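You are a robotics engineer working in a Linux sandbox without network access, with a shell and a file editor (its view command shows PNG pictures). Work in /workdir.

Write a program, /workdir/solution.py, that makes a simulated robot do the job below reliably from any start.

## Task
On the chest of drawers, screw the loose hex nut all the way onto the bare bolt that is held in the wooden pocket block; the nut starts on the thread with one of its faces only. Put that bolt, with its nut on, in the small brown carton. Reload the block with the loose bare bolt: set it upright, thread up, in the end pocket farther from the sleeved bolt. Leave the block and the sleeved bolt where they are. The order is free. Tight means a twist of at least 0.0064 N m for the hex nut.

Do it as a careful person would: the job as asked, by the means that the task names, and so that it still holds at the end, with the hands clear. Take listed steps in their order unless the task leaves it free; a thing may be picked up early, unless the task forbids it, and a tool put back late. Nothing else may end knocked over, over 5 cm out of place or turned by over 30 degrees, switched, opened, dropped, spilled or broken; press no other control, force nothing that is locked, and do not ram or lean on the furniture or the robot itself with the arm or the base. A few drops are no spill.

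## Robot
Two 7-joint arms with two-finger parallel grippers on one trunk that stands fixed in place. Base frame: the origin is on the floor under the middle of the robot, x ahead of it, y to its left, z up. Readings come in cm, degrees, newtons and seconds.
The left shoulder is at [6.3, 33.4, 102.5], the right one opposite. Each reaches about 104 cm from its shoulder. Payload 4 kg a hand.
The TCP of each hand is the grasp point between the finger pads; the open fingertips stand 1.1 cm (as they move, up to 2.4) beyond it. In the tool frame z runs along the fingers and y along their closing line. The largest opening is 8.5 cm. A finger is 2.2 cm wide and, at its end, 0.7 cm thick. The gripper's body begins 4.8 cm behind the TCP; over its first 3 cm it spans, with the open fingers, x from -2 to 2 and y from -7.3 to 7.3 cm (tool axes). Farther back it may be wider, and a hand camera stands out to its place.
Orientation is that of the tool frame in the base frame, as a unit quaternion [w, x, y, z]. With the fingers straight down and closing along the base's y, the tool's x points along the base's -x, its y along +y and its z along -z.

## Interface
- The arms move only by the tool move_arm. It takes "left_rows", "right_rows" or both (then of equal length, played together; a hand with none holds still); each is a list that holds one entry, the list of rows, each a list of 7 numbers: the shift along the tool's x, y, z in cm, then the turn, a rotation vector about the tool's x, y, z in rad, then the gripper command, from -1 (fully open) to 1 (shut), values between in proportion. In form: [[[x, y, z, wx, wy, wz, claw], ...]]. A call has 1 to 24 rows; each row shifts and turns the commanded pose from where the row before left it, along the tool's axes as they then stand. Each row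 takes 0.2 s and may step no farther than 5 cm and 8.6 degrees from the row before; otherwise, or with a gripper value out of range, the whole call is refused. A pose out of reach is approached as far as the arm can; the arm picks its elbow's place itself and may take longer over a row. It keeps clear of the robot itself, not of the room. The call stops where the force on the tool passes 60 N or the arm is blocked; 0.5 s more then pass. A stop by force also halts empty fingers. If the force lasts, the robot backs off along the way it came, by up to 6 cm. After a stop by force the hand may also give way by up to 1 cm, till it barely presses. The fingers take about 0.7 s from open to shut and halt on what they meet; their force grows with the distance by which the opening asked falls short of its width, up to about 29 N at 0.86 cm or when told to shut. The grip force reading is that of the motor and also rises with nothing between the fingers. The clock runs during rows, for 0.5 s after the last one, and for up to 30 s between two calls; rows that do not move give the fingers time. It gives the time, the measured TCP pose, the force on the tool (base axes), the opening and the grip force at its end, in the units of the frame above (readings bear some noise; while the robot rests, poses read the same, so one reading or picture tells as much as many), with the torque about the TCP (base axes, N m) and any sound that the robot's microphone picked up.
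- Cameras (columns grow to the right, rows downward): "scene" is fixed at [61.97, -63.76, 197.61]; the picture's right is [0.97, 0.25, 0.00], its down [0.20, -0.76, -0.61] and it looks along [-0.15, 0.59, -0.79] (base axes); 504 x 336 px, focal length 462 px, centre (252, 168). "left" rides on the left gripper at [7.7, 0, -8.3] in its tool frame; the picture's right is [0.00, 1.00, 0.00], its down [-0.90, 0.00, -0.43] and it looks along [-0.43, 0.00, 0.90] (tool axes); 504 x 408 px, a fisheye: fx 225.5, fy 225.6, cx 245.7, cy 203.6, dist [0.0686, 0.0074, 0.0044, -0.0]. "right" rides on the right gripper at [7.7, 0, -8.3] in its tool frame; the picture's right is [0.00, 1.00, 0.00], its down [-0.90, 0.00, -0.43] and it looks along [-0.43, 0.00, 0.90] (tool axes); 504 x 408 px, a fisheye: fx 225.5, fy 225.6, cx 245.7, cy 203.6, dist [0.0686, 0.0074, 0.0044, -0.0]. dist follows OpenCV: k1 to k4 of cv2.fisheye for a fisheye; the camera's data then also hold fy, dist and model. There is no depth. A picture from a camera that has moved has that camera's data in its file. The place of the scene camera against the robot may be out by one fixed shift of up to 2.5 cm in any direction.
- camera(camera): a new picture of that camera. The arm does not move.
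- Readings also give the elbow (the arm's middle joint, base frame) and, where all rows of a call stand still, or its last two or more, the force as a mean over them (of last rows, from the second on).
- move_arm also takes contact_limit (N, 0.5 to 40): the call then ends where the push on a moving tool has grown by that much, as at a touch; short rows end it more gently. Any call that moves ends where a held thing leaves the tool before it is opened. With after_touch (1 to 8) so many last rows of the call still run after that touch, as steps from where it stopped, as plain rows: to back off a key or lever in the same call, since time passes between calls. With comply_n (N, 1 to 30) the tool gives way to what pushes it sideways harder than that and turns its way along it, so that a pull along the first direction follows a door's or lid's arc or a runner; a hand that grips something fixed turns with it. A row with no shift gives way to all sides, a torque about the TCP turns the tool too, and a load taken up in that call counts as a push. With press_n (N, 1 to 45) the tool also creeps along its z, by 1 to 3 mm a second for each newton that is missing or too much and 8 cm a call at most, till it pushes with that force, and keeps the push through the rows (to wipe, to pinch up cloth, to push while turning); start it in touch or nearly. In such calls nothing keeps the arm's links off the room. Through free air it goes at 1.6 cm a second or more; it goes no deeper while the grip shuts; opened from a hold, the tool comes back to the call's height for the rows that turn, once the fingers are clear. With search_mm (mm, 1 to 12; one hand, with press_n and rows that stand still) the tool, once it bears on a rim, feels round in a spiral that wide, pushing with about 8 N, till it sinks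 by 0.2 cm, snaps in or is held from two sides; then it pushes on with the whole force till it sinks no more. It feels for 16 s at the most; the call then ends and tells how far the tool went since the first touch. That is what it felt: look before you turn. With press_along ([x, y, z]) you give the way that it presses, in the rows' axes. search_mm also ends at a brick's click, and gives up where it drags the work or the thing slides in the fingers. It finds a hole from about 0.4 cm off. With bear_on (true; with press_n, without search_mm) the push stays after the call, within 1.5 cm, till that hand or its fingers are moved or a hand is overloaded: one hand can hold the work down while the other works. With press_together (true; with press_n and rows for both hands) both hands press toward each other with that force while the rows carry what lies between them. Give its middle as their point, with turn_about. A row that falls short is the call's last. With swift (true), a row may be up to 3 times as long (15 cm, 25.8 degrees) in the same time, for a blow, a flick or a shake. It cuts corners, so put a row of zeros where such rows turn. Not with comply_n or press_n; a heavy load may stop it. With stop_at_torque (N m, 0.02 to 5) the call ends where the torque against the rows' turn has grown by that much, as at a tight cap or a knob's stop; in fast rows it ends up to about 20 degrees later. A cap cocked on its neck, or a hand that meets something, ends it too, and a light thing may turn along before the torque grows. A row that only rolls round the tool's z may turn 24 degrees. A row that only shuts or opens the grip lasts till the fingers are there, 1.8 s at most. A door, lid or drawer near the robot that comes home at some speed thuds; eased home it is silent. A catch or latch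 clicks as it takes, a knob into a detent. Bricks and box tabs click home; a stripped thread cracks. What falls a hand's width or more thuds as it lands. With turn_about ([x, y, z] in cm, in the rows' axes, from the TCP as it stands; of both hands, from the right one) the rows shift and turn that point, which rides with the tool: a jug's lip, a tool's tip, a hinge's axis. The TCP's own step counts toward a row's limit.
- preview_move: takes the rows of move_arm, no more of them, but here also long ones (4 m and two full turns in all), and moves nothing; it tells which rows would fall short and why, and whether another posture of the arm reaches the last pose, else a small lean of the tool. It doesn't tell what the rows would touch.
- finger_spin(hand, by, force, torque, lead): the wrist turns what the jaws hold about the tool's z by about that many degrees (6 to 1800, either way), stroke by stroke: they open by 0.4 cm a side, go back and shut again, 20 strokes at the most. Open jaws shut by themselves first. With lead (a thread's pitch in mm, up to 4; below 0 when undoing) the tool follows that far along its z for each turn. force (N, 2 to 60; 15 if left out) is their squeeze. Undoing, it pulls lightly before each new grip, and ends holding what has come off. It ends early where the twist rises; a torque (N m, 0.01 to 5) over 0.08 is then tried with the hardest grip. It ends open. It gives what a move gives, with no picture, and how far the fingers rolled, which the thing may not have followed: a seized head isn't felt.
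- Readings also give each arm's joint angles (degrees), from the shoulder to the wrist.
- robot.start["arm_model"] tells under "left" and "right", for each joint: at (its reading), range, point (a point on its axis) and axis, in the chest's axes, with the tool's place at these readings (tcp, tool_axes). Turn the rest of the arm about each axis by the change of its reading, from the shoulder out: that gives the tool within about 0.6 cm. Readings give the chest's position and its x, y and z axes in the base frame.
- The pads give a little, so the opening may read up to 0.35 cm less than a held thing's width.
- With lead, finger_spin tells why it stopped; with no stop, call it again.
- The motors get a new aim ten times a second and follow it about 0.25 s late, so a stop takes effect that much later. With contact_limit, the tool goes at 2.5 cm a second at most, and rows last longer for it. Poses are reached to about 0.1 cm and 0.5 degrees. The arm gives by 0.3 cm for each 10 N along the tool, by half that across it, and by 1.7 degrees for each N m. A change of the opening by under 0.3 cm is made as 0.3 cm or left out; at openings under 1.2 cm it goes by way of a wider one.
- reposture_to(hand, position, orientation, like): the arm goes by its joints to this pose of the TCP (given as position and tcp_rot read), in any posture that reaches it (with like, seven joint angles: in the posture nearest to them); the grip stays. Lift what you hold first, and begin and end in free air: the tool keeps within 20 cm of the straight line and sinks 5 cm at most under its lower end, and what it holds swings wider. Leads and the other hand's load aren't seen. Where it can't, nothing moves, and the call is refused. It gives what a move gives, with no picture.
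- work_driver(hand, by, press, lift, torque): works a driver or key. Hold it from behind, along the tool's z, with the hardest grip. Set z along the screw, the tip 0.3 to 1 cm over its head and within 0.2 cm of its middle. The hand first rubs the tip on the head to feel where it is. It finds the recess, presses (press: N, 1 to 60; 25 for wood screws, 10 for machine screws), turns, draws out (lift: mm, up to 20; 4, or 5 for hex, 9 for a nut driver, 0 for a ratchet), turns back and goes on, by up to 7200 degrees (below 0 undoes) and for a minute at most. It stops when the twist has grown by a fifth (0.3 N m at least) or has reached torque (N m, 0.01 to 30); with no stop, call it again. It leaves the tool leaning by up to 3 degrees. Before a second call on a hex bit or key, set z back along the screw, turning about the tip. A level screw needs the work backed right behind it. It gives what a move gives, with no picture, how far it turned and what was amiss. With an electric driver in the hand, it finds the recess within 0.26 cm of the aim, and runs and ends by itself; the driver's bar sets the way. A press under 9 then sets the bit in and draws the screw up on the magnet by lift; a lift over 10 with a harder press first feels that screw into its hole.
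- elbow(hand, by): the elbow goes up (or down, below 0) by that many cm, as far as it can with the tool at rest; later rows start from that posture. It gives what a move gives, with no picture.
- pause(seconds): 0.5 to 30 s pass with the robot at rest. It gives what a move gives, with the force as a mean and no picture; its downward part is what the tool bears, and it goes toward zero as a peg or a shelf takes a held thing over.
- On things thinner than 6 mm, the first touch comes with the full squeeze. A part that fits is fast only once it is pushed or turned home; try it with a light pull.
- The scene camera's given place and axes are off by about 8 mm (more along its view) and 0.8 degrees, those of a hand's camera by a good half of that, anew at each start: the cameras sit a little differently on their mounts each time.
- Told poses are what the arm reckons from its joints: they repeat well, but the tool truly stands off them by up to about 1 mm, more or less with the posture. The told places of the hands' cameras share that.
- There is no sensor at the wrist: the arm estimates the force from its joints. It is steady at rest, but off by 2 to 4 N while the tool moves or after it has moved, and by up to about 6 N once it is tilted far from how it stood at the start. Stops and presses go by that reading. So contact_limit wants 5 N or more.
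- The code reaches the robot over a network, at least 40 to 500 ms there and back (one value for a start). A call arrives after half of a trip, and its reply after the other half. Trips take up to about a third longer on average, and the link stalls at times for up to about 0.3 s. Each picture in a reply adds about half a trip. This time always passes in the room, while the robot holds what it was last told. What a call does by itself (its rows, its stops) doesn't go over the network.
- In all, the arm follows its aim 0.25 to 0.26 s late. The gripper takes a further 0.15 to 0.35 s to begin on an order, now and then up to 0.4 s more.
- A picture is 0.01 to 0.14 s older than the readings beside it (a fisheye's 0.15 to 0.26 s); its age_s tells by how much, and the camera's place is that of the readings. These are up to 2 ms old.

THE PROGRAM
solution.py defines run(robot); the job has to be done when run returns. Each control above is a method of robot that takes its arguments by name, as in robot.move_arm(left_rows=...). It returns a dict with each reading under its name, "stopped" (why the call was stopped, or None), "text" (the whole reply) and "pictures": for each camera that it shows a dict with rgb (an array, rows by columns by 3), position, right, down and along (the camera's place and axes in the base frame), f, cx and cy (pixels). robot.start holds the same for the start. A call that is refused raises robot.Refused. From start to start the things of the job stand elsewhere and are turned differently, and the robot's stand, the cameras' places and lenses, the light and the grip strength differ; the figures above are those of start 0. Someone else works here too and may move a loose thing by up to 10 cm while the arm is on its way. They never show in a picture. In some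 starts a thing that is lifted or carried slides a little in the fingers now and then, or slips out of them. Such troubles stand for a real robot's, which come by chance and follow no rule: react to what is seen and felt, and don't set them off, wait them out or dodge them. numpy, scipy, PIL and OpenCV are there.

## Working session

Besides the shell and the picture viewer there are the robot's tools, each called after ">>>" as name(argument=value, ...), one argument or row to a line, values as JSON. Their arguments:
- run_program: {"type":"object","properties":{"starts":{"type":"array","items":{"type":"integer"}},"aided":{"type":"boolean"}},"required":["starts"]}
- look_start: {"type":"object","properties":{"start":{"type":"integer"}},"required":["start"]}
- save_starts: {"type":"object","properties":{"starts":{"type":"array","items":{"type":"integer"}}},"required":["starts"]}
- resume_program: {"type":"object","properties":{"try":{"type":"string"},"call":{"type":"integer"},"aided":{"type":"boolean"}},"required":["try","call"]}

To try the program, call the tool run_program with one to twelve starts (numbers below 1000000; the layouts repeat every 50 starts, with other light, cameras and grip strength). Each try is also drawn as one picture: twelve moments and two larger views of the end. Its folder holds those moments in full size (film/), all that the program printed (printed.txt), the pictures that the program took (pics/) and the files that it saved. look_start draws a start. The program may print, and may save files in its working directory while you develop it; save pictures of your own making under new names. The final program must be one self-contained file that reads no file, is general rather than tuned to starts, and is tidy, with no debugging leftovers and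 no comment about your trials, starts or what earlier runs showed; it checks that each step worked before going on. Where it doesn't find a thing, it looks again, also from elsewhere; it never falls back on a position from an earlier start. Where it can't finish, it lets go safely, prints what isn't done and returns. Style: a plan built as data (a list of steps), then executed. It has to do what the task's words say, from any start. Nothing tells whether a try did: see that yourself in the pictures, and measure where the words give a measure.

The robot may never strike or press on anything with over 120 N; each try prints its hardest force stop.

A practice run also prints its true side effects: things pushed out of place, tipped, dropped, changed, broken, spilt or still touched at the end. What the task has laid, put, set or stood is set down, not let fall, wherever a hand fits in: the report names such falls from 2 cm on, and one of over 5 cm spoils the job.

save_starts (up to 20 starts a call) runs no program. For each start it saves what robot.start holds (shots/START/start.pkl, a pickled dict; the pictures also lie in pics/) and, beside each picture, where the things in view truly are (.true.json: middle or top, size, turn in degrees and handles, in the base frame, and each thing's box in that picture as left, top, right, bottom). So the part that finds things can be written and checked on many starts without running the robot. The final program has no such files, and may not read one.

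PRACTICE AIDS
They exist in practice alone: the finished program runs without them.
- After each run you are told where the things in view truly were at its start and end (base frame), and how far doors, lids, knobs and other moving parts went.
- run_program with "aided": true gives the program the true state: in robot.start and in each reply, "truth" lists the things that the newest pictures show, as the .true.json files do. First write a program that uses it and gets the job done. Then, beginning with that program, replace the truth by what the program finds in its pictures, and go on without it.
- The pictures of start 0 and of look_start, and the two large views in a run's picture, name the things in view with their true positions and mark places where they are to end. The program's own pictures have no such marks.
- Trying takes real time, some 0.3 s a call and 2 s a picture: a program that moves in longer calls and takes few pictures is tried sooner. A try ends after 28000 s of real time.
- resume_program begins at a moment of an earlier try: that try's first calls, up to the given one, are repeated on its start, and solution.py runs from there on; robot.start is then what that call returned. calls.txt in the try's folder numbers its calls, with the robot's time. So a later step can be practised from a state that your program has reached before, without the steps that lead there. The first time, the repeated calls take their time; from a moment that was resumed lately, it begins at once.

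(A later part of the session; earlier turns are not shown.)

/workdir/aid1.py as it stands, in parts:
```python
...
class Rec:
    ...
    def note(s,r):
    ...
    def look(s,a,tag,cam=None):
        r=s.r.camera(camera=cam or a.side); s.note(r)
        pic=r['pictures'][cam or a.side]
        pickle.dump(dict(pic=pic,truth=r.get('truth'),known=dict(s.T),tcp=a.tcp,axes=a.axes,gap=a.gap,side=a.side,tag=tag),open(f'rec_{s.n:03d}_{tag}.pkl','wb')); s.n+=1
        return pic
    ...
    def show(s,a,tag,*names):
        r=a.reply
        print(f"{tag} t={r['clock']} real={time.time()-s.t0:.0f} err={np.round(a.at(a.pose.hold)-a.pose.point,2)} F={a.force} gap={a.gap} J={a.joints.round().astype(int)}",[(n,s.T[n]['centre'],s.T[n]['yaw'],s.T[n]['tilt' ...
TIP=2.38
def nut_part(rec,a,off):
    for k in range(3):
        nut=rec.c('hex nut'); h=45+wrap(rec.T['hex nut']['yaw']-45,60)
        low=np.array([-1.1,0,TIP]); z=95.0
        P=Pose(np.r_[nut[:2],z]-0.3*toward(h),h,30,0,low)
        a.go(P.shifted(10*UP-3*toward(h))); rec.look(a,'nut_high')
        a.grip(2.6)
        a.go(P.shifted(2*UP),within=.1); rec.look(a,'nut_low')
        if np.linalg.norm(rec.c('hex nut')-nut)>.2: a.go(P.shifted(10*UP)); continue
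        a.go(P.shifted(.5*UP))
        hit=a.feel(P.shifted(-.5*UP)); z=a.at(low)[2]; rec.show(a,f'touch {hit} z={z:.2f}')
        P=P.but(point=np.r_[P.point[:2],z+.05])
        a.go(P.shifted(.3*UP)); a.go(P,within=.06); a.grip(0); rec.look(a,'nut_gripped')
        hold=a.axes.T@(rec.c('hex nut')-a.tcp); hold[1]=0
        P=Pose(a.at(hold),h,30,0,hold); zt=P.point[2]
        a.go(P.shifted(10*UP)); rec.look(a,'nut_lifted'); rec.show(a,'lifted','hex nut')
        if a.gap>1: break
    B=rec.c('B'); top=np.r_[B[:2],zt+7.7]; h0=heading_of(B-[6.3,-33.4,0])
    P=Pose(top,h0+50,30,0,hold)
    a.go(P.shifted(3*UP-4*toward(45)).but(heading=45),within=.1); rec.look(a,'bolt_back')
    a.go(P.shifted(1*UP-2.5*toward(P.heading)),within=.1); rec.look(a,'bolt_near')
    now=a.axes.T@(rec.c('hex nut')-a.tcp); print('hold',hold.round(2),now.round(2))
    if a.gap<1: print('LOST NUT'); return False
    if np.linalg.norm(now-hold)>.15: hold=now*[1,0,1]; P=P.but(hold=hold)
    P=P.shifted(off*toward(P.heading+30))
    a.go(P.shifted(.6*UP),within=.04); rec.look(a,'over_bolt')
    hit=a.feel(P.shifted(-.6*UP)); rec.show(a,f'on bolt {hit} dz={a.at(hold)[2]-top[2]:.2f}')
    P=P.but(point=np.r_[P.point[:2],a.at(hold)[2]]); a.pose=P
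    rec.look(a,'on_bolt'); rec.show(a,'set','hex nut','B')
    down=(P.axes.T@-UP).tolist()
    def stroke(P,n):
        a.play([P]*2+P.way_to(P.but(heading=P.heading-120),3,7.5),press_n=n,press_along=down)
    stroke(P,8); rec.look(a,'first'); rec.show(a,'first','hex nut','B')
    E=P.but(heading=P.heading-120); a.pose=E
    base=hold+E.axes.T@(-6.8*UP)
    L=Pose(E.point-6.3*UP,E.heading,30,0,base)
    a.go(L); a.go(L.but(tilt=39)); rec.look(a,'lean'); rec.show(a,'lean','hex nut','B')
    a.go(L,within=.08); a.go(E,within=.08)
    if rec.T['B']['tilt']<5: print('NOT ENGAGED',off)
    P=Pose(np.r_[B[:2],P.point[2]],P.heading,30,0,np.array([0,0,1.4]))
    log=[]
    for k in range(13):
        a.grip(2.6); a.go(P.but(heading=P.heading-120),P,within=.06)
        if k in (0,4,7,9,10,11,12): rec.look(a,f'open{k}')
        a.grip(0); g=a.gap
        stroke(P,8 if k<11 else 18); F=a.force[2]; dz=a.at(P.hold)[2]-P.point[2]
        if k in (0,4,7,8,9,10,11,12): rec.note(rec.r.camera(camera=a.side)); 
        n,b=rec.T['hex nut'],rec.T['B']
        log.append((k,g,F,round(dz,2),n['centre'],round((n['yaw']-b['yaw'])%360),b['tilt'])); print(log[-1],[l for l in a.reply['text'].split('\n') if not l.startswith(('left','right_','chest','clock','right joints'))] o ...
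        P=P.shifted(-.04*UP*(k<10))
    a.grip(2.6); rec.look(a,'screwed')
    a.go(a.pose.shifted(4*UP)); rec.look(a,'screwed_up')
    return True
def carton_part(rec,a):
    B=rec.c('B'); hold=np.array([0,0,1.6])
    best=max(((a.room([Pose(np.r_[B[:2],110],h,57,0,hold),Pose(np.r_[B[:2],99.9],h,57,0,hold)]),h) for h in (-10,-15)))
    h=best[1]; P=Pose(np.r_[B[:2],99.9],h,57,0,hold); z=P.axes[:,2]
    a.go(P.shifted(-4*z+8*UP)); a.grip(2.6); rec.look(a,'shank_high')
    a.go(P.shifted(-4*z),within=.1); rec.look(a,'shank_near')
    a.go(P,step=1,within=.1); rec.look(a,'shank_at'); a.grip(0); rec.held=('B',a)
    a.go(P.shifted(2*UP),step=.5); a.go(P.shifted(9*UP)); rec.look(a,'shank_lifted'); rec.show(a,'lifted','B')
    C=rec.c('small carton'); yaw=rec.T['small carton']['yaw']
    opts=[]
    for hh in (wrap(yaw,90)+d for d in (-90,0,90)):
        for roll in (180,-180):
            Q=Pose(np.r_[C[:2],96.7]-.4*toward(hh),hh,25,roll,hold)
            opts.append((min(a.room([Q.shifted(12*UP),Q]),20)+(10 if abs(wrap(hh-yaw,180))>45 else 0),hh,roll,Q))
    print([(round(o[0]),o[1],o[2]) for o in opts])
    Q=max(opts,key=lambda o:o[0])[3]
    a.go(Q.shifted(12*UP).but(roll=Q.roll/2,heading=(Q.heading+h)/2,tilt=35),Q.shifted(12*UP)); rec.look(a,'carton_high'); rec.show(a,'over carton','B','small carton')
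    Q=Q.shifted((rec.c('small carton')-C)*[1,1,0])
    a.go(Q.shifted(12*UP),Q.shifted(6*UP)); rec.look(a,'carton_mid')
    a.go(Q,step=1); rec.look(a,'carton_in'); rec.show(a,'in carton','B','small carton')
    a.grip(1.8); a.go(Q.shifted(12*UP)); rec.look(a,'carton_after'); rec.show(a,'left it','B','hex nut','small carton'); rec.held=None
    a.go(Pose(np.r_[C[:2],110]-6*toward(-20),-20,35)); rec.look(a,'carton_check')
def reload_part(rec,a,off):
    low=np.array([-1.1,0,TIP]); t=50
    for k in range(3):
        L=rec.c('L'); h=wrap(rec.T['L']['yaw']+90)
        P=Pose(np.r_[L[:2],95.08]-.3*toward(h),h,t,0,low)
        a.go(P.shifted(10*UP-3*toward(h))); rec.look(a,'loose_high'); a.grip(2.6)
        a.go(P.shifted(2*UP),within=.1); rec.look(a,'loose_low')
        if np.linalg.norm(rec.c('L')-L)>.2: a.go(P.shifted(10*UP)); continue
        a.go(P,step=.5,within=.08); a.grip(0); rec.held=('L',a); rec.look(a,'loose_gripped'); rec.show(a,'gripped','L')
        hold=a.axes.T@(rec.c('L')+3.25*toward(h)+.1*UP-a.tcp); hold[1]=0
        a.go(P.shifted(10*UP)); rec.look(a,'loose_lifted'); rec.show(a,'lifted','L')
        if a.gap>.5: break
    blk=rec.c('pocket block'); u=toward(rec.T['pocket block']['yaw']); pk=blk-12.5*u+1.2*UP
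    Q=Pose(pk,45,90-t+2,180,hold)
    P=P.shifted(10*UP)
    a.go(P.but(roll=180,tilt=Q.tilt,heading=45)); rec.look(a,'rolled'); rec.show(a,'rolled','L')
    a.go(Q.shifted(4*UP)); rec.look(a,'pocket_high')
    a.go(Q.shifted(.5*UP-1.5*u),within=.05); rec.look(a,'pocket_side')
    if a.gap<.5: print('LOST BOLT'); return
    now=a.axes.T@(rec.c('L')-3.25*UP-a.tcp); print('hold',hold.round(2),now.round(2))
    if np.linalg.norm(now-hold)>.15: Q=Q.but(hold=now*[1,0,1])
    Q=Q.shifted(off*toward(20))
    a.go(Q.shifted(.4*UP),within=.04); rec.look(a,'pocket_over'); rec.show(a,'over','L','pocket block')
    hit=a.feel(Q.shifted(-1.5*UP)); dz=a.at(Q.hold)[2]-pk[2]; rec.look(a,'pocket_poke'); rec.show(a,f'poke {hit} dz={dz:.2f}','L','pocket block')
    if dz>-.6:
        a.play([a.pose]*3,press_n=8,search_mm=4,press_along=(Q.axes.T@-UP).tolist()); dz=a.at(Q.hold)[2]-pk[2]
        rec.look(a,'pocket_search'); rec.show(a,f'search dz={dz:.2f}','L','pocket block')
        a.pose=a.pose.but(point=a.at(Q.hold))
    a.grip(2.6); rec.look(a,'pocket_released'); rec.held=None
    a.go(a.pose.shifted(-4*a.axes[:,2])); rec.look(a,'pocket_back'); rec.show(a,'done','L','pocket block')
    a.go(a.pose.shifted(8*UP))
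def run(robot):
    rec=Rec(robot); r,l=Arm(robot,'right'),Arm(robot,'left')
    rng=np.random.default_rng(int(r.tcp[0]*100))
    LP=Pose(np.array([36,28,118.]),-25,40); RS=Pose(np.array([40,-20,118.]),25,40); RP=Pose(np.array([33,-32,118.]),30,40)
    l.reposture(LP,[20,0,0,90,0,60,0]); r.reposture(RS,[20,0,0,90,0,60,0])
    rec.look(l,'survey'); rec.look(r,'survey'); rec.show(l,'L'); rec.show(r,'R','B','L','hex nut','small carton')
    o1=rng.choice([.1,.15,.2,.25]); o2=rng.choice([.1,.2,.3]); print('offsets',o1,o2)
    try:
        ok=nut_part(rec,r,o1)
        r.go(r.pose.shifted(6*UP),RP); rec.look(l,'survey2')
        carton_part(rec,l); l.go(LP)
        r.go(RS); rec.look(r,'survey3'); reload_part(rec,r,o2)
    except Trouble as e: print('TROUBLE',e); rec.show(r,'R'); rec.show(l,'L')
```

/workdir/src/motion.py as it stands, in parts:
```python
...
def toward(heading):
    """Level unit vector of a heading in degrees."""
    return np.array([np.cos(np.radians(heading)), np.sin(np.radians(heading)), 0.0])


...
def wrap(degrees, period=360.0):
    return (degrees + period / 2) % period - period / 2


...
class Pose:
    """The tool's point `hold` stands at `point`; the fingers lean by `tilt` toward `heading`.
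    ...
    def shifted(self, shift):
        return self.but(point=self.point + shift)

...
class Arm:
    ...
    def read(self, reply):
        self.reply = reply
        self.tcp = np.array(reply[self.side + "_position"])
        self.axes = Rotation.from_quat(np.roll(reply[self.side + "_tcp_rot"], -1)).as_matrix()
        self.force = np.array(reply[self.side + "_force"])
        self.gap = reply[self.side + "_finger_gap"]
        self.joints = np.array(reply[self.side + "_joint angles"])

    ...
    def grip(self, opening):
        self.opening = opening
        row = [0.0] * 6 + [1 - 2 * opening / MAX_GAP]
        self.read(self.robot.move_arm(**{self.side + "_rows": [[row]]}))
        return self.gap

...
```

View /workdir/v/a.png

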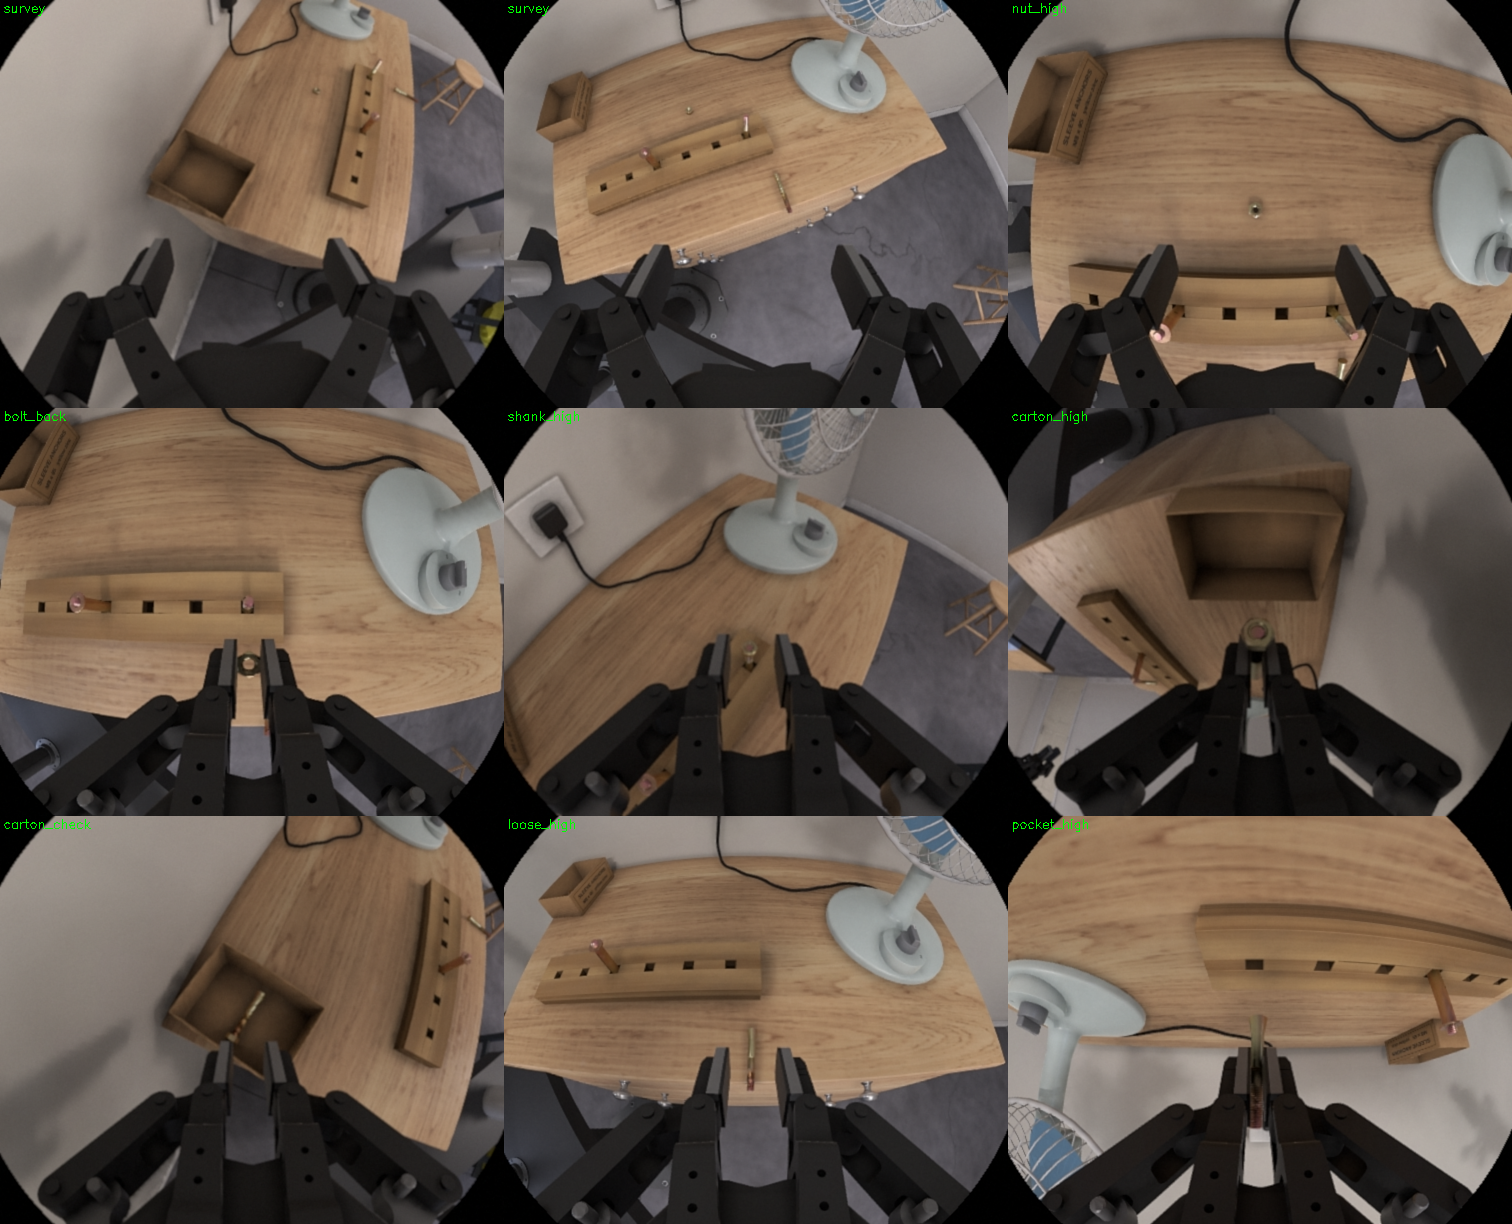

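View /workdir/v/b.png

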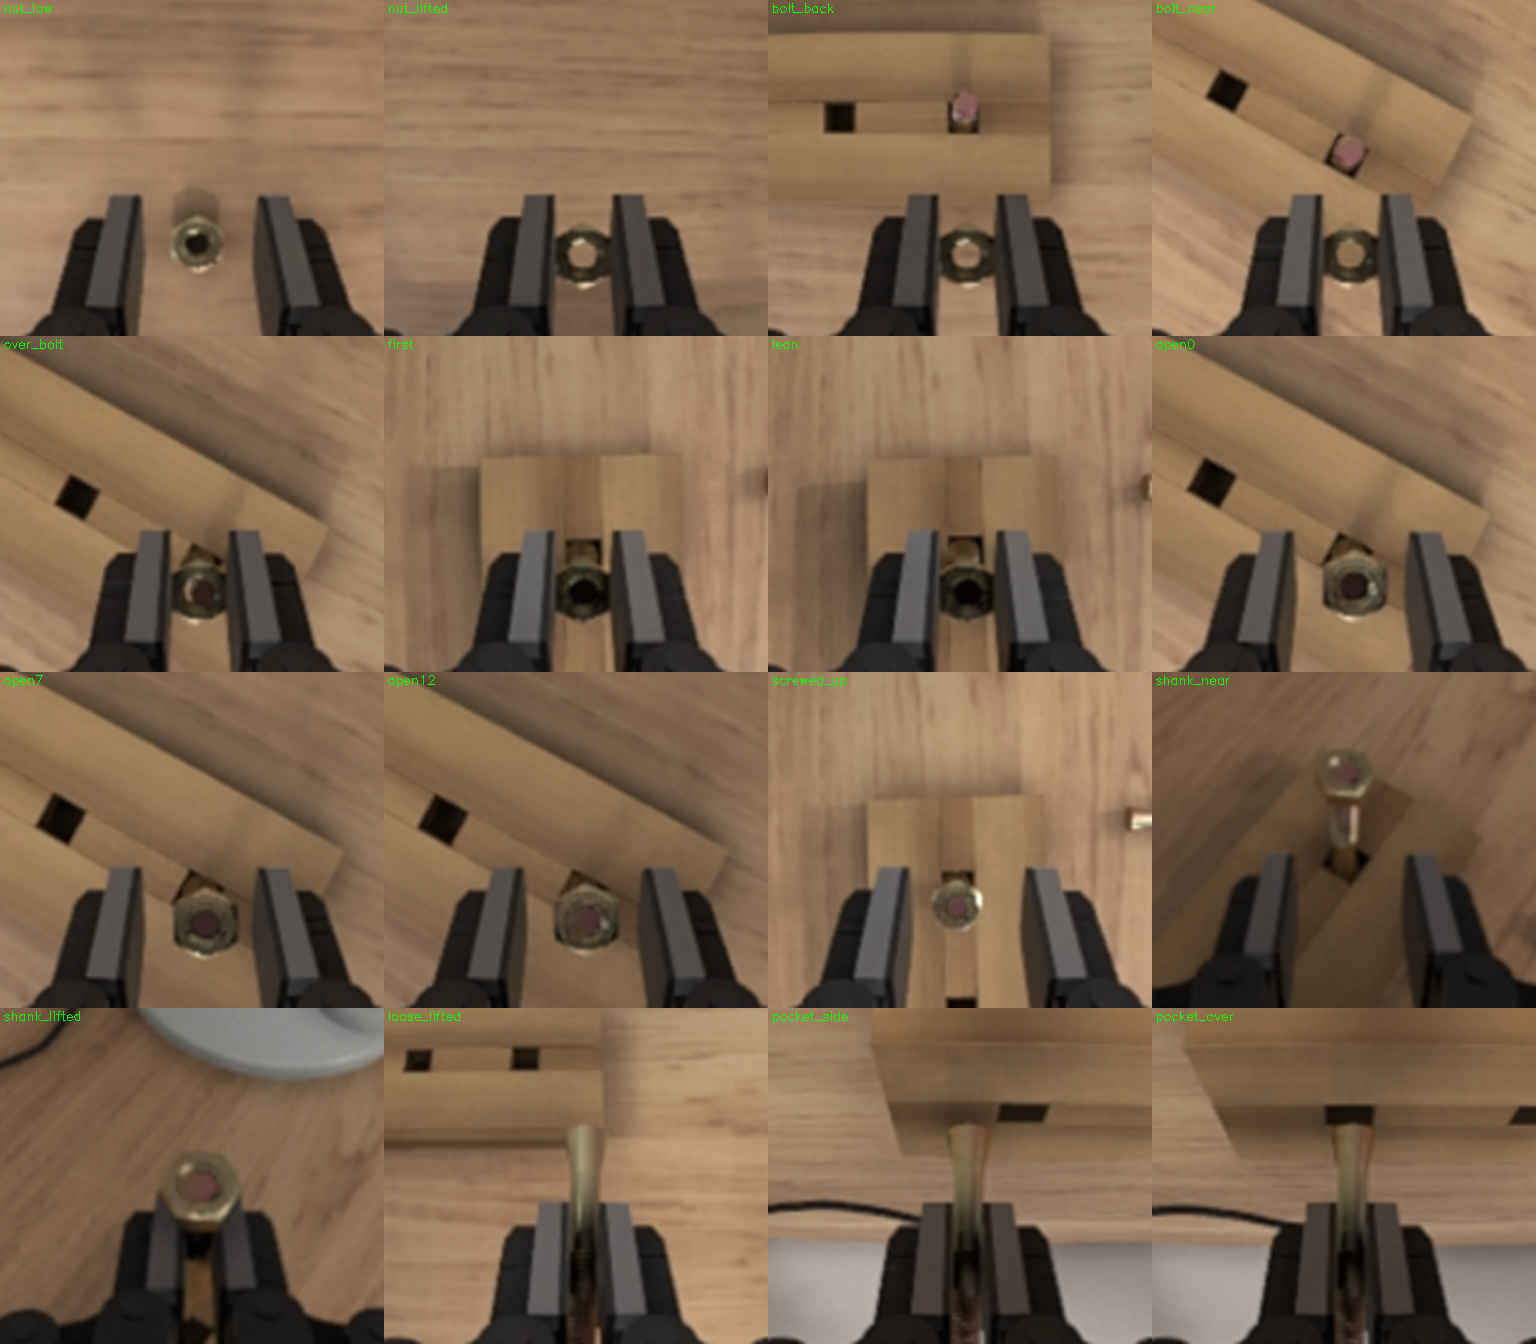

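```bash
cd /workdir && python3 - <<'E'
s=open('aid1.py').read()
s=s.replace("for k in range(13):","for k in range(1):")
s=s.replace("if k in (0,4,7,8,9,10,11,12): rec.note(rec.r.camera(camera=a.side)); ","pass")
s=s.replace("rec.look(a,'nut_gripped')","pass").replace("rec.look(a,'on_bolt'); ","").replace("rec.look(a,'shank_at'); ","").replace("rec.look(a,'carton_in'); ","").replace("rec.look(a,'carton_after'); ","").replace("rec.look(a,'pocket_search'); ","").replace("rec.look(a,'pocket_poke'); ","").replace("rec.look(a,'loose_gripped'); ","").replace("rec.look(a,'rolled'); ","").replace("; rec.look(l,'survey2')","")
s=s.replace("a.grip(2.6); rec.look(a,'screwed')","a.grip(2.6)")
s=s.replace("o1=rng.choice([.1,.15,.2,.25]); o2=rng.choice([.1,.2,.3])","o1=rng.choice([0,.1,.2,.3]); o2=rng.choice([0,.1,.2,.3])")
s=s.replace("a.go(P.shifted(-4*z+8*UP)); a.grip(2.6); rec.look(a,'shank_high')","a.go(P.shifted(-8*z+6*UP)); rec.look(a,'shank_high'); a.grip(2.6)")
s=s.replace("for hh in (wrap(yaw,90)+d for d in (-90,0,90)):","for hh in (wrap(yaw-20,90)+20+d for d in (-90,0,90)):\n        if not -50<hh<100: continue")
s=s.replace("a.go(Pose(np.r_[C[:2],110]-6*toward(-20),-20,35))","a.go(Pose(np.r_[Q.point[:2],110]-7*toward(10),10,35))")
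s=s.replace("Q=Pose(np.r_[C[:2],96.7]","Q=Pose(np.r_[C[:2],97.1]")
s=s.replace("def run(robot):","def run(robot):\n    sys.stdout=open('log.txt','w',buffering=1)")
s=s.replace("[l for l in r['text'].split('\\n') if not","[l[:90] for l in r['text'].split('\\n') if not")
open('aid2.py','w').write(s); open('solution.py','w').write(s)
E
```

```text
(no output)
```

>>> run_program(
  starts=[1,3,15,18,24,42,45,30,21,27],
  aided=true,
)

```text
start 1: the program ran to its end; ended at 177 s after 102 calls; force stops 0; side effects: none; picture: runs/014_start1/film.png
truly, at the start (base frame, cm): cone bolt middle [61.2, -14.5, 99.4], turned 135.0 degrees; small carton middle [51.0, 17.2, 97.5], turned -67.0 degrees; cone bolt middle [55.4, -23.6, 95.5], turned -45.0 degrees; first pocket of the block top [61.2, -14.5, 96.2], turned 135.0 degrees; expansion sleeve middle [50.6, -3.9, 99.5], turned -165.0 degrees; pocket block middle [52.3, -5.6, 96.2], turned 135.0 degrees; hex nut middle [62.9, -2.1, 95.3], turned 45.0 degrees
truly, at the end (base frame, cm): cone bolt middle [50.8, 17.4, 96.0], turned -66.0 degrees; small carton middle [51.0, 17.2, 97.5], turned -67.0 degrees; cone bolt middle [71.8, -18.7, 95.5], turned -17.0 degrees; first pocket of the block top [60.9, -14.7, 96.2], turned 134.0 degrees; flat washer middle [50.4, -4.0, 102.0], turned -166.0 degrees; expansion sleeve middle [50.4, -4.0, 99.5], turned -166.0 degrees; sleeved and washered bolt middle [50.4, -4.0, 99.4], turned -166.0 degrees; pocket block middle [52.1, -5.8, 96.2], turned 134.0 degrees; hex nut middle [47.6, 16.1, 96.1], turned 110.0 degrees; desk fan speed dial middle [80.2, -28.5, 99.7], turned to 0.0 degrees (shut 0.0, open 120.0); desk fan vanes middle [82.6, -26.8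, 121.5], turned to 0.0 degrees (shut 0.0, open 180.0); desk fan middle [86.0, -24.5, 114.9], turned -55.0 degrees; top chest drawer middle [64.2, -13.6, 81.0], slid to 0.0 (shut 0.0, open 34.3); desk fan cord middle [83.1, -3.0, 96.7]; desk fan plug middle [80.5, 9.8, 109.0], turned -45.0 degrees
truly, parts that move: desk fan vanes turns from 0 (shut) to 180 (open) degrees: 0 at the start, 0 to 0 on the way, 0 at the end; top chest drawer slides from 0 (shut) to 343 (open) mm: 0 at the start, 0 to 0 on the way, 0 at the end; desk fan speed dial turns from 0 (shut) to 120 (open) degrees: 0 at the start, 0 to 0 on the way, 0 at the end; second chest drawer slides from 0 (shut) to 343 (open) mm: 0 at the start, 0 to 0 on the way, 0 at the end

start 3: the program crashed; ended at 16 s after 4 calls; force stops 0; side effects: none; picture: runs/014_start3/film.png
truly, at the start (base frame, cm): cone bolt middle [71.8, -10.9, 99.4], turned 135.0 degrees; small carton middle [63.6, 24.7, 97.5], turned -15.0 degrees; cone bolt middle [66.0, -20.1, 95.5], turned -45.0 degrees; first pocket of the block top [71.8, -10.9, 96.2], turned 135.0 degrees; expansion sleeve middle [61.2, -0.3, 99.5], turned -165.0 degrees; pocket block middle [62.9, -2.1, 96.2], turned 135.0 degrees
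truly, at the end (base frame, cm): cone bolt middle [71.8, -10.9, 99.4], turned 135.0 degrees; small carton middle [63.6, 24.7, 97.5], turned -15.0 degrees; cone bolt middle [66.0, -20.1, 95.5], turned -45.0 degrees; first pocket of the block top [71.8, -10.9, 96.2], turned 135.0 degrees; flat washer middle [61.2, -0.3, 102.1], turned -165.0 degrees; expansion sleeve middle [61.2, -0.3, 99.5], turned -165.0 degrees; pocket block middle [62.9, -2.1, 96.2], turned 135.0 degrees
Traceback (most recent call last):
  File "solution.py", line 141, in run
    rec.look(l,'survey'); rec.look(r,'survey'); rec.show(l,'L'); rec.show(r,'R','B','L','hex nut','small carton')
                                                                 ~~~~~~~~^^^^^^^^^^^^^^^^^^^^^^^^^^^^^^^^^^^^^^^^
  File "solution.py", line 26, in show
    print(f"{tag} t={r['clock']} real={time.time()-s.t0:.0f} err={np.round(a.at(a.pose.hold)-a.pose.point,2)} F={a.force} gap={a.gap} J={a.joints.round().astype(int)}",[(n,s.T[n]['centre'],s.T[n]['yaw'],s.T[n]['tilt']) for n in names],[l[:90] for l in r['text'].split('\n') if not l.startswith(('left','right_','chest','clock','right joints'))] or '')
                                                                                                                                                                            ~~~^^^
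KeyError: 'hex nut'

start 15: the program ran to its end; ended at 191 s after 103 calls; force stops 0; side effects: none; picture: runs/014_start15/film.png
truly, at the start (base frame, cm): cone bolt middle [64.7, -3.9, 99.4], turned 135.0 degrees; small carton middle [55.8, 27.1, 97.5], turned -178.0 degrees; cone bolt middle [59.0, -13.0, 95.5], turned -45.0 degrees; first pocket of the block top [64.7, -3.9, 96.2], turned 135.0 degrees; flat washer middle [54.1, 6.7, 102.1], turned -165.0 degrees; expansion sleeve middle [54.1, 6.7, 99.5], turned -165.0 degrees; pocket block middle [55.9, 4.9, 96.2], turned 135.0 degrees; hex nut middle [66.5, 8.5, 95.3], turned 45.0 degrees
truly, at the end (base frame, cm): cone bolt middle [55.9, 26.9, 96.0], turned -85.0 degrees; small carton middle [55.8, 27.1, 97.5], turned -177.0 degrees; cone bolt middle [62.8, -5.8, 97.8], turned -101.0 degrees; first pocket of the block top [64.7, -3.9, 96.2], turned 135.0 degrees; flat washer middle [54.1, 6.7, 102.0], turned -165.0 degrees; expansion sleeve middle [54.1, 6.7, 99.5], turned -165.0 degrees; sleeved and washered bolt middle [54.1, 6.7, 99.4], turned -165.0 degrees; pocket block middle [55.9, 5.0, 96.2], turned 135.0 degrees; hex nut middle [52.5, 26.8, 96.1], turned 91.0 degrees; desk fan vanes middle [86.1, -16.3, 121.5], turned to 0.0 degrees (shut 0.0, open 180.0); desk fan speed dial middle [83.7, -17.9, 99.7], turned to 0.0 degrees (shut 0.0, open 120.0); desk fan middle [89.5, -13.9, 114.9], turned -55.0 degrees; top chest drawer middle [67.7, -3.0, 81.0], slid to 0.0 (shut 0.0, open 34.3); desk fan cord middle [86.7, 7.6, 96.7]; desk fan plug middle [84.0, 20.4, 109.0], turned -45.0 degrees
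truly, parts that move: top chest drawer slides from 0 (shut) to 343 (open) mm: 0 at the start, 0 to 0 on the way, 0 at the end; desk fan speed dial turns from 0 (shut) to 120 (open) degrees: 0 at the start, 0 to 0 on the way, 0 at the end; desk fan vanes turns from 0 (shut) to 180 (open) degrees: 0 at the start, 0 to 0 on the way, 0 at the end; second chest drawer slides from 0 (shut) to 343 (open) mm: 0 at the start, 0 to 0 on the way, 0 at the end

start 18: the program ran to its end; ended at 170 s after 98 calls; force stops 0; side effects: none; picture: runs/014_start18/film.png
truly, at the start (base frame, cm): cone bolt middle [64.7, -18.0, 99.4], turned 135.0 degrees; small carton middle [68.0, 11.3, 97.5], turned -2.0 degrees; cone bolt middle [59.0, -27.2, 95.5], turned -45.0 degrees; first pocket of the block top [64.7, -18.0, 96.2], turned 135.0 degrees; flat washer middle [54.1, -7.4, 102.1], turned -165.0 degrees; expansion sleeve middle [54.1, -7.4, 99.5], turned -165.0 degrees; pocket block middle [55.9, -9.2, 96.2], turned 135.0 degrees; hex nut middle [66.5, -5.6, 95.3], turned 45.0 degrees
truly, at the end (base frame, cm): cone bolt middle [68.1, 11.6, 96.0], turned -90.0 degrees; small carton middle [68.0, 11.3, 97.5], turned -2.0 degrees; cone bolt middle [66.3, -16.4, 97.8], turned -46.0 degrees; first pocket of the block top [64.5, -18.4, 96.2], turned 134.0 degrees; flat washer middle [54.0, -7.7, 102.0], turned -166.0 degrees; expansion sleeve middle [54.0, -7.7, 99.5], turned -166.0 degrees; sleeved and washered bolt middle [54.0, -7.7, 99.4], turned -166.0 degrees; pocket block middle [55.8, -9.5, 96.2], turned 134.0 degrees; desk fan speed dial middle [83.8, -32.0, 99.7], turned to 0.0 degrees (shut 0.0, open 120.0); desk fan vanes middle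 [86.1, -30.4, 121.5], turned to 0.0 degrees (shut 0.0, open 180.0); desk fan middle [89.5, -28.0, 114.9], turned -55.0 degrees; top chest drawer middle [67.7, -17.1, 81.0], slid to 0.0 (shut 0.0, open 34.3); desk fan cord middle [86.7, -6.5, 96.7]; desk fan plug middle [84.0, 6.2, 109.0], turned -45.0 degrees; hex nut middle [64.7, 11.8, 96.1], turned 86.0 degrees
truly, parts that move: top chest drawer slides from 0 (shut) to 343 (open) mm: 0 at the start, 0 to 0 on the way, 0 at the end; desk fan speed dial turns from 0 (shut) to 120 (open) degrees: 0 at the start, 0 to 0 on the way, 0 at the end; desk fan vanes turns from 0 (shut) to 180 (open) degrees: 0 at the start, 0 to 0 on the way, 0 at the end; second chest drawer slides from 0 (shut) to 343 (open) mm: 0 at the start, 0 to 0 on the way, 0 at the end

start 24: the program ran to its end; ended at 169 s after 101 calls; force stops 0; side effects: none; picture: runs/014_start24/film.png
truly, at the start (base frame, cm): cone bolt middle [61.2, -14.5, 99.4], turned 135.0 degrees; small carton middle [48.9, 15.6, 97.5], turned -69.0 degrees; cone bolt middle [55.4, -23.6, 95.5], turned -45.0 degrees; first pocket of the block top [61.2, -14.5, 96.2], turned 135.0 degrees; flat washer middle [50.6, -3.9, 102.1], turned -165.0 degrees; expansion sleeve middle [50.6, -3.9, 99.5], turned -165.0 degrees; sleeved and washered bolt middle [50.6, -3.9, 99.4], turned -165.0 degrees; pocket block middle [52.3, -5.6, 96.2], turned 135.0 degrees; hex nut middle [62.9, -2.1, 95.3], turned 45.0 degrees; desk fan vanes middle [82.6, -26.8, 121.5], turned to 0.0 degrees (shut 0.0, open 180.0); desk fan plug middle [80.5, 9.8, 109.0], turned -45.0 degrees
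truly, at the end (base frame, cm): cone bolt middle [48.8, 15.8, 96.0], turned -68.0 degrees; small carton middle [48.9, 15.6, 97.5], turned -69.0 degrees; cone bolt middle [61.2, -14.4, 99.4], turned 92.0 degrees; first pocket of the block top [61.1, -14.4, 96.2], turned 135.0 degrees; flat washer middle [50.5, -3.8, 102.0], turned -165.0 degrees; expansion sleeve middle [50.5, -3.8, 99.5], turned -165.0 degrees; sleeved and washered bolt middle [50.5, -3.8, 99.4], turned -165.0 degrees; pocket block middle [52.3, -5.6, 96.2], turned 135.0 degrees; hex nut middle [45.6, 14.7, 96.1], turned 108.0 degrees; desk fan speed dial middle [80.2, -28.5, 99.7], turned to 0.0 degrees (shut 0.0, open 120.0); desk fan vanes middle [82.6, -26.8, 121.5], turned to 0.0 degrees (shut 0.0, open 180.0); desk fan middle [86.0, -24.5, 114.9], turned -55.0 degrees; top chest drawer middle [64.2, -13.6, 81.0], slid to 0.0 (shut 0.0, open 34.3); desk fan cord middle [83.1, -3.0, 96.7]; desk fan plug middle [80.5, 9.8, 109.0], turned -45.0 degrees
truly, parts that move: desk fan vanes turns from 0 (shut) to 180 (open) degrees: 0 at the start, 0 to 0 on the way, 0 at the end; top chest drawer slides from 0 (shut) to 343 (open) mm: 0 at the start, 0 to 0 on the way, 0 at the end; desk fan speed dial turns from 0 (shut) to 120 (open) degrees: 0 at the start, 0 to 0 on the way, 0 at the end; second chest drawer slides from 0 (shut) to 343 (open) mm: 0 at the start, 0 to 0 on the way, 0 at the end

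start 42: the program ran to its end; ended at 95 s after 49 calls; force stops 0; side effects: none; picture: runs/014_start42/film.png
truly, at the start (base frame, cm): cone bolt middle [68.2, -7.4, 99.4], turned 135.0 degrees; small carton middle [75.6, 20.7, 97.5], turned -139.0 degrees; cone bolt middle [62.5, -16.6, 95.5], turned -45.0 degrees; first pocket of the block top [68.2, -7.4, 96.2], turned 135.0 degrees; flat washer middle [57.6, 3.2, 102.1], turned -165.0 degrees; expansion sleeve middle [57.6, 3.2, 99.5], turned -165.0 degrees; pocket block middle [59.4, 1.4, 96.2], turned 135.0 degrees; hex nut middle [70.0, 4.9, 95.3], turned 45.0 degrees
truly, at the end (base frame, cm): cone bolt middle [68.3, -7.4, 99.4], turned 134.0 degrees; small carton middle [75.6, 20.7, 97.5], turned -139.0 degrees; cone bolt middle [62.5, -16.6, 95.5], turned -45.0 degrees; first pocket of the block top [68.2, -7.4, 96.2], turned 135.0 degrees; hex nut middle [68.3, -7.4, 102.9], turned -167.0 degrees; flat washer middle [57.6, 3.2, 102.0], turned -165.0 degrees; expansion sleeve middle [57.6, 3.2, 99.5], turned -165.0 degrees; pocket block middle [59.4, 1.4, 96.2], turned 135.0 degrees; desk fan vanes middle [89.6, -19.8, 121.5], turned to 0.0 degrees (shut 0.0, open 180.0); desk fan speed dial middle [87.3, -21.4, 99.7], turned to 0.0 degrees (shut 0.0, open 120.0); desk fan middle [93.0, -17.4, 114.9], turned -55.0 degrees; desk fan cord middle [90.2, 4.1, 96.7]; desk fan plug middle [87.5, 16.8, 109.0], turned -45.0 degrees; top chest drawer middle [71.3, -6.5, 81.0], slid to 0.0 (shut 0.0, open 34.3)
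truly, parts that move: top chest drawer slides from 0 (shut) to 343 (open) mm: 0 at the start, 0 to 0 on the way, 0 at the end; desk fan speed dial turns from 0 (shut) to 120 (open) degrees: 0 at the start, 0 to 0 on the way, 0 at the end; desk fan vanes turns from 0 (shut) to 180 (open) degrees: 0 at the start, 0 to 0 on the way, 0 at the end; second chest drawer slides from 0 (shut) to 343 (open) mm: 0 at the start, 0 to 0 on the way, 0 at the end

start 45: the program crashed; ended at 14 s after 4 calls; force stops 0; side effects: none; picture: runs/014_start45/film.png
truly, at the start (base frame, cm): cone bolt middle [71.8, -10.9, 99.4], turned 135.0 degrees; small carton middle [75.4, 18.8, 97.5], turned -96.0 degrees; cone bolt middle [66.0, -20.1, 95.5], turned -45.0 degrees; first pocket of the block top [71.8, -10.9, 96.2], turned 135.0 degrees; flat washer middle [61.2, -0.3, 102.1], turned -165.0 degrees; expansion sleeve middle [61.2, -0.3, 99.5], turned -165.0 degrees; pocket block middle [62.9, -2.1, 96.2], turned 135.0 degrees
truly, at the end (base frame, cm): cone bolt middle [71.8, -10.9, 99.4], turned 135.0 degrees; small carton middle [75.4, 18.8, 97.5], turned -96.0 degrees; cone bolt middle [66.0, -20.1, 95.5], turned -45.0 degrees; first pocket of the block top [71.8, -10.9, 96.2], turned 135.0 degrees; flat washer middle [61.2, -0.3, 102.1], turned -165.0 degrees; expansion sleeve middle [61.2, -0.3, 99.5], turned -165.0 degrees; pocket block middle [62.9, -2.1, 96.2], turned 135.0 degrees
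Traceback (most recent call last):
  File "solution.py", line 141, in run
    rec.look(l,'survey'); rec.look(r,'survey'); rec.show(l,'L'); rec.show(r,'R','B','L','hex nut','small carton')
                                                                 ~~~~~~~~^^^^^^^^^^^^^^^^^^^^^^^^^^^^^^^^^^^^^^^^
  File "solution.py", line 26, in show
    print(f"{tag} t={r['clock']} real={time.time()-s.t0:.0f} err={np.round(a.at(a.pose.hold)-a.pose.point,2)} F={a.force} gap={a.gap} J={a.joints.round().astype(int)}",[(n,s.T[n]['centre'],s.T[n]['yaw'],s.T[n]['tilt']) for n in names],[l[:90] for l in r['text'].split('\n') if not l.startswith(('left','right_','chest','clock','right joints'))] or '')
                                                                                                                                                                            ~~~^^^
KeyError: 'hex nut'

start 30: the program ran to its end; ended at 165 s after 106 calls; force stops 0; side effects: none; picture: runs/014_start30/film.png
truly, at the start (base frame, cm): cone bolt middle [64.7, -18.0, 99.4], turned 135.0 degrees; small carton middle [69.4, 6.7, 97.5], turned 164.0 degrees; cone bolt middle [59.0, -27.2, 95.5], turned -45.0 degrees; first pocket of the block top [64.7, -18.0, 96.2], turned 135.0 degrees; flat washer middle [54.1, -7.4, 102.1], turned -165.0 degrees; expansion sleeve middle [54.1, -7.4, 99.5], turned -165.0 degrees; pocket block middle [55.9, -9.2, 96.2], turned 135.0 degrees; hex nut middle [66.5, -5.6, 95.3], turned 45.0 degrees; desk fan plug middle [84.0, 6.2, 109.0], turned -45.0 degrees
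truly, at the end (base frame, cm): cone bolt middle [69.5, 6.9, 96.0], turned -104.0 degrees; small carton middle [69.4, 6.7, 97.5], turned 164.0 degrees; cone bolt middle [64.7, -18.0, 99.4], turned 89.0 degrees; first pocket of the block top [64.7, -18.0, 96.2], turned 135.0 degrees; flat washer middle [54.1, -7.4, 102.0], turned -165.0 degrees; expansion sleeve middle [54.1, -7.4, 99.5], turned -165.0 degrees; sleeved and washered bolt middle [54.1, -7.4, 99.4], turned -165.0 degrees; pocket block middle [55.9, -9.2, 96.2], turned 135.0 degrees; desk fan speed dial middle [83.8, -32.0, 99.7], turned to 0.0 degrees (shut 0.0, open 120.0); desk fan vanes middle [86.1, -30.4, 121.5], turned to 0.0 degrees (shut 0.0, open 180.0); desk fan middle [89.5, -28.0, 114.9], turned -55.0 degrees; top chest drawer middle [67.7, -17.1, 81.0], slid to 0.0 (shut 0.0, open 34.3); desk fan cord middle [86.7, -6.5, 96.7]; hex nut middle [66.2, 8.0, 96.1], turned 71.0 degrees; desk fan plug middle [84.0, 6.2, 109.0], turned -45.0 degrees
truly, parts that move: top chest drawer slides from 0 (shut) to 343 (open) mm: 0 at the start, 0 to 0 on the way, 0 at the end; desk fan speed dial turns from 0 (shut) to 120 (open) degrees: 0 at the start, 0 to 0 on the way, 0 at the end; desk fan vanes turns from 0 (shut) to 180 (open) degrees: 0 at the start, 0 to 0 on the way, 0 at the end; second chest drawer slides from 0 (shut) to 343 (open) mm: 0 at the start, 0 to 0 on the way, 0 at the end

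start 21: the program ran to its end; ended at 201 s after 98 calls; force stops 0; side effects: none; picture: runs/014_start21/film.png
truly, at the start (base frame, cm): cone bolt middle [64.7, -3.9, 99.4], turned 135.0 degrees; small carton middle [65.0, 28.8, 97.5], turned 80.0 degrees; cone bolt middle [59.0, -13.0, 95.5], turned -45.0 degrees; first pocket of the block top [64.7, -3.9, 96.2], turned 135.0 degrees; flat washer middle [54.1, 6.7, 102.1], turned -165.0 degrees; expansion sleeve middle [54.1, 6.7, 99.5], turned -165.0 degrees; pocket block middle [55.9, 5.0, 96.2], turned 135.0 degrees; hex nut middle [66.5, 8.5, 95.3], turned 45.0 degrees
truly, at the end (base frame, cm): cone bolt middle [65.1, 28.9, 96.0], turned -100.0 degrees; small carton middle [65.0, 28.8, 97.5], turned 80.0 degrees; cone bolt middle [64.5, -3.8, 99.4], turned 87.0 degrees; first pocket of the block top [64.5, -3.8, 96.2], turned 135.0 degrees; flat washer middle [53.9, 6.8, 102.0], turned -165.0 degrees; expansion sleeve middle [53.9, 6.8, 99.5], turned -165.0 degrees; sleeved and washered bolt middle [53.9, 6.8, 99.4], turned -165.0 degrees; pocket block middle [55.7, 5.1, 96.2], turned 135.0 degrees; desk fan vanes middle [86.1, -16.2, 121.5], turned to 0.0 degrees (shut 0.0, open 180.0); desk fan speed dial middle [83.8, -17.9, 99.7], turned to 0.0 degrees (shut 0.0, open 120.0); desk fan middle [89.5, -13.8, 114.9], turned -55.0 degrees; top chest drawer middle [67.7, -3.0, 81.0], slid to 0.0 (shut 0.0, open 34.3); desk fan cord middle [86.7, 7.6, 96.7]; hex nut middle [61.7, 29.6, 96.1], turned 77.0 degrees; desk fan plug middle [84.0, 20.4, 109.0], turned -45.0 degrees
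truly, parts that move: top chest drawer slides from 0 (shut) to 343 (open) mm: 0 at the start, 0 to 0 on the way, 0 at the end; desk fan speed dial turns from 0 (shut) to 120 (open) degrees: 0 at the start, 0 to 0 on the way, 0 at the end; desk fan vanes turns from 0 (shut) to 180 (open) degrees: 0 at the start, 0 to 0 on the way, 0 at the end; second chest drawer slides from 0 (shut) to 343 (open) mm: 0 at the start, 0 to 0 on the way, 0 at the end

start 27: the program ran to its end; ended at 173 s after 100 calls; force stops 0; side effects: none; picture: runs/014_start27/film.png
truly, at the start (base frame, cm): cone bolt middle [57.6, -10.9, 99.4], turned 135.0 degrees; small carton middle [55.5, 11.8, 97.5], turned -157.0 degrees; cone bolt middle [51.9, -20.1, 95.5], turned -45.0 degrees; first pocket of the block top [57.6, -10.9, 96.2], turned 135.0 degrees; flat washer middle [47.0, -0.3, 102.1], turned -165.0 degrees; expansion sleeve middle [47.0, -0.3, 99.5], turned -165.0 degrees; pocket block middle [48.8, -2.1, 96.2], turned 135.0 degrees; hex nut middle [59.4, 1.4, 95.3], turned 45.0 degrees; desk fan plug middle [76.9, 13.3, 109.0], turned -45.0 degrees
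truly, at the end (base frame, cm): cone bolt middle [55.3, 11.7, 95.9], turned -65.0 degrees; small carton middle [55.5, 11.8, 97.5], turned -157.0 degrees; cone bolt middle [57.6, -10.9, 99.4], turned 93.0 degrees; first pocket of the block top [57.6, -11.0, 96.2], turned 135.0 degrees; hex nut middle [54.8, -10.2, 98.1], turned 59.0 degrees; flat washer middle [47.0, -0.3, 102.0], turned -165.0 degrees; expansion sleeve middle [47.0, -0.3, 99.5], turned -165.0 degrees; sleeved and washered bolt middle [47.0, -0.3, 99.4], turned -165.0 degrees; pocket block middle [48.8, -2.1, 96.2], turned 135.0 degrees; desk fan speed dial middle [76.7, -24.9, 99.7], turned to 0.0 degrees (shut 0.0, open 120.0); desk fan vanes middle [79.0, -23.3, 121.5], turned to 0.0 degrees (shut 0.0, open 180.0); desk fan middle [82.4, -20.9, 114.9], turned -55.0 degrees; top chest drawer middle [60.7, -10.0, 81.0], slid to 0.0 (shut 0.0, open 34.3); desk fan cord middle [79.6, 0.6, 96.7]; desk fan plug middle [76.9, 13.3, 109.0], turned -45.0 degrees
truly, parts that move: desk fan vanes turns from 0 (shut) to 180 (open) degrees: 0 at the start, 0 to 0 on the way, 0 at the end; desk fan speed dial turns from 0 (shut) to 120 (open) degrees: 0 at the start, 0 to 0 on the way, 0 at the end; top chest drawer slides from 0 (shut) to 343 (open) mm: 0 at the start, 0 to 0 on the way, 0 at the end; second chest drawer slides from 0 (shut) to 343 (open) mm: 0 at the start, 0 to 0 on the way, 0 at the end
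```

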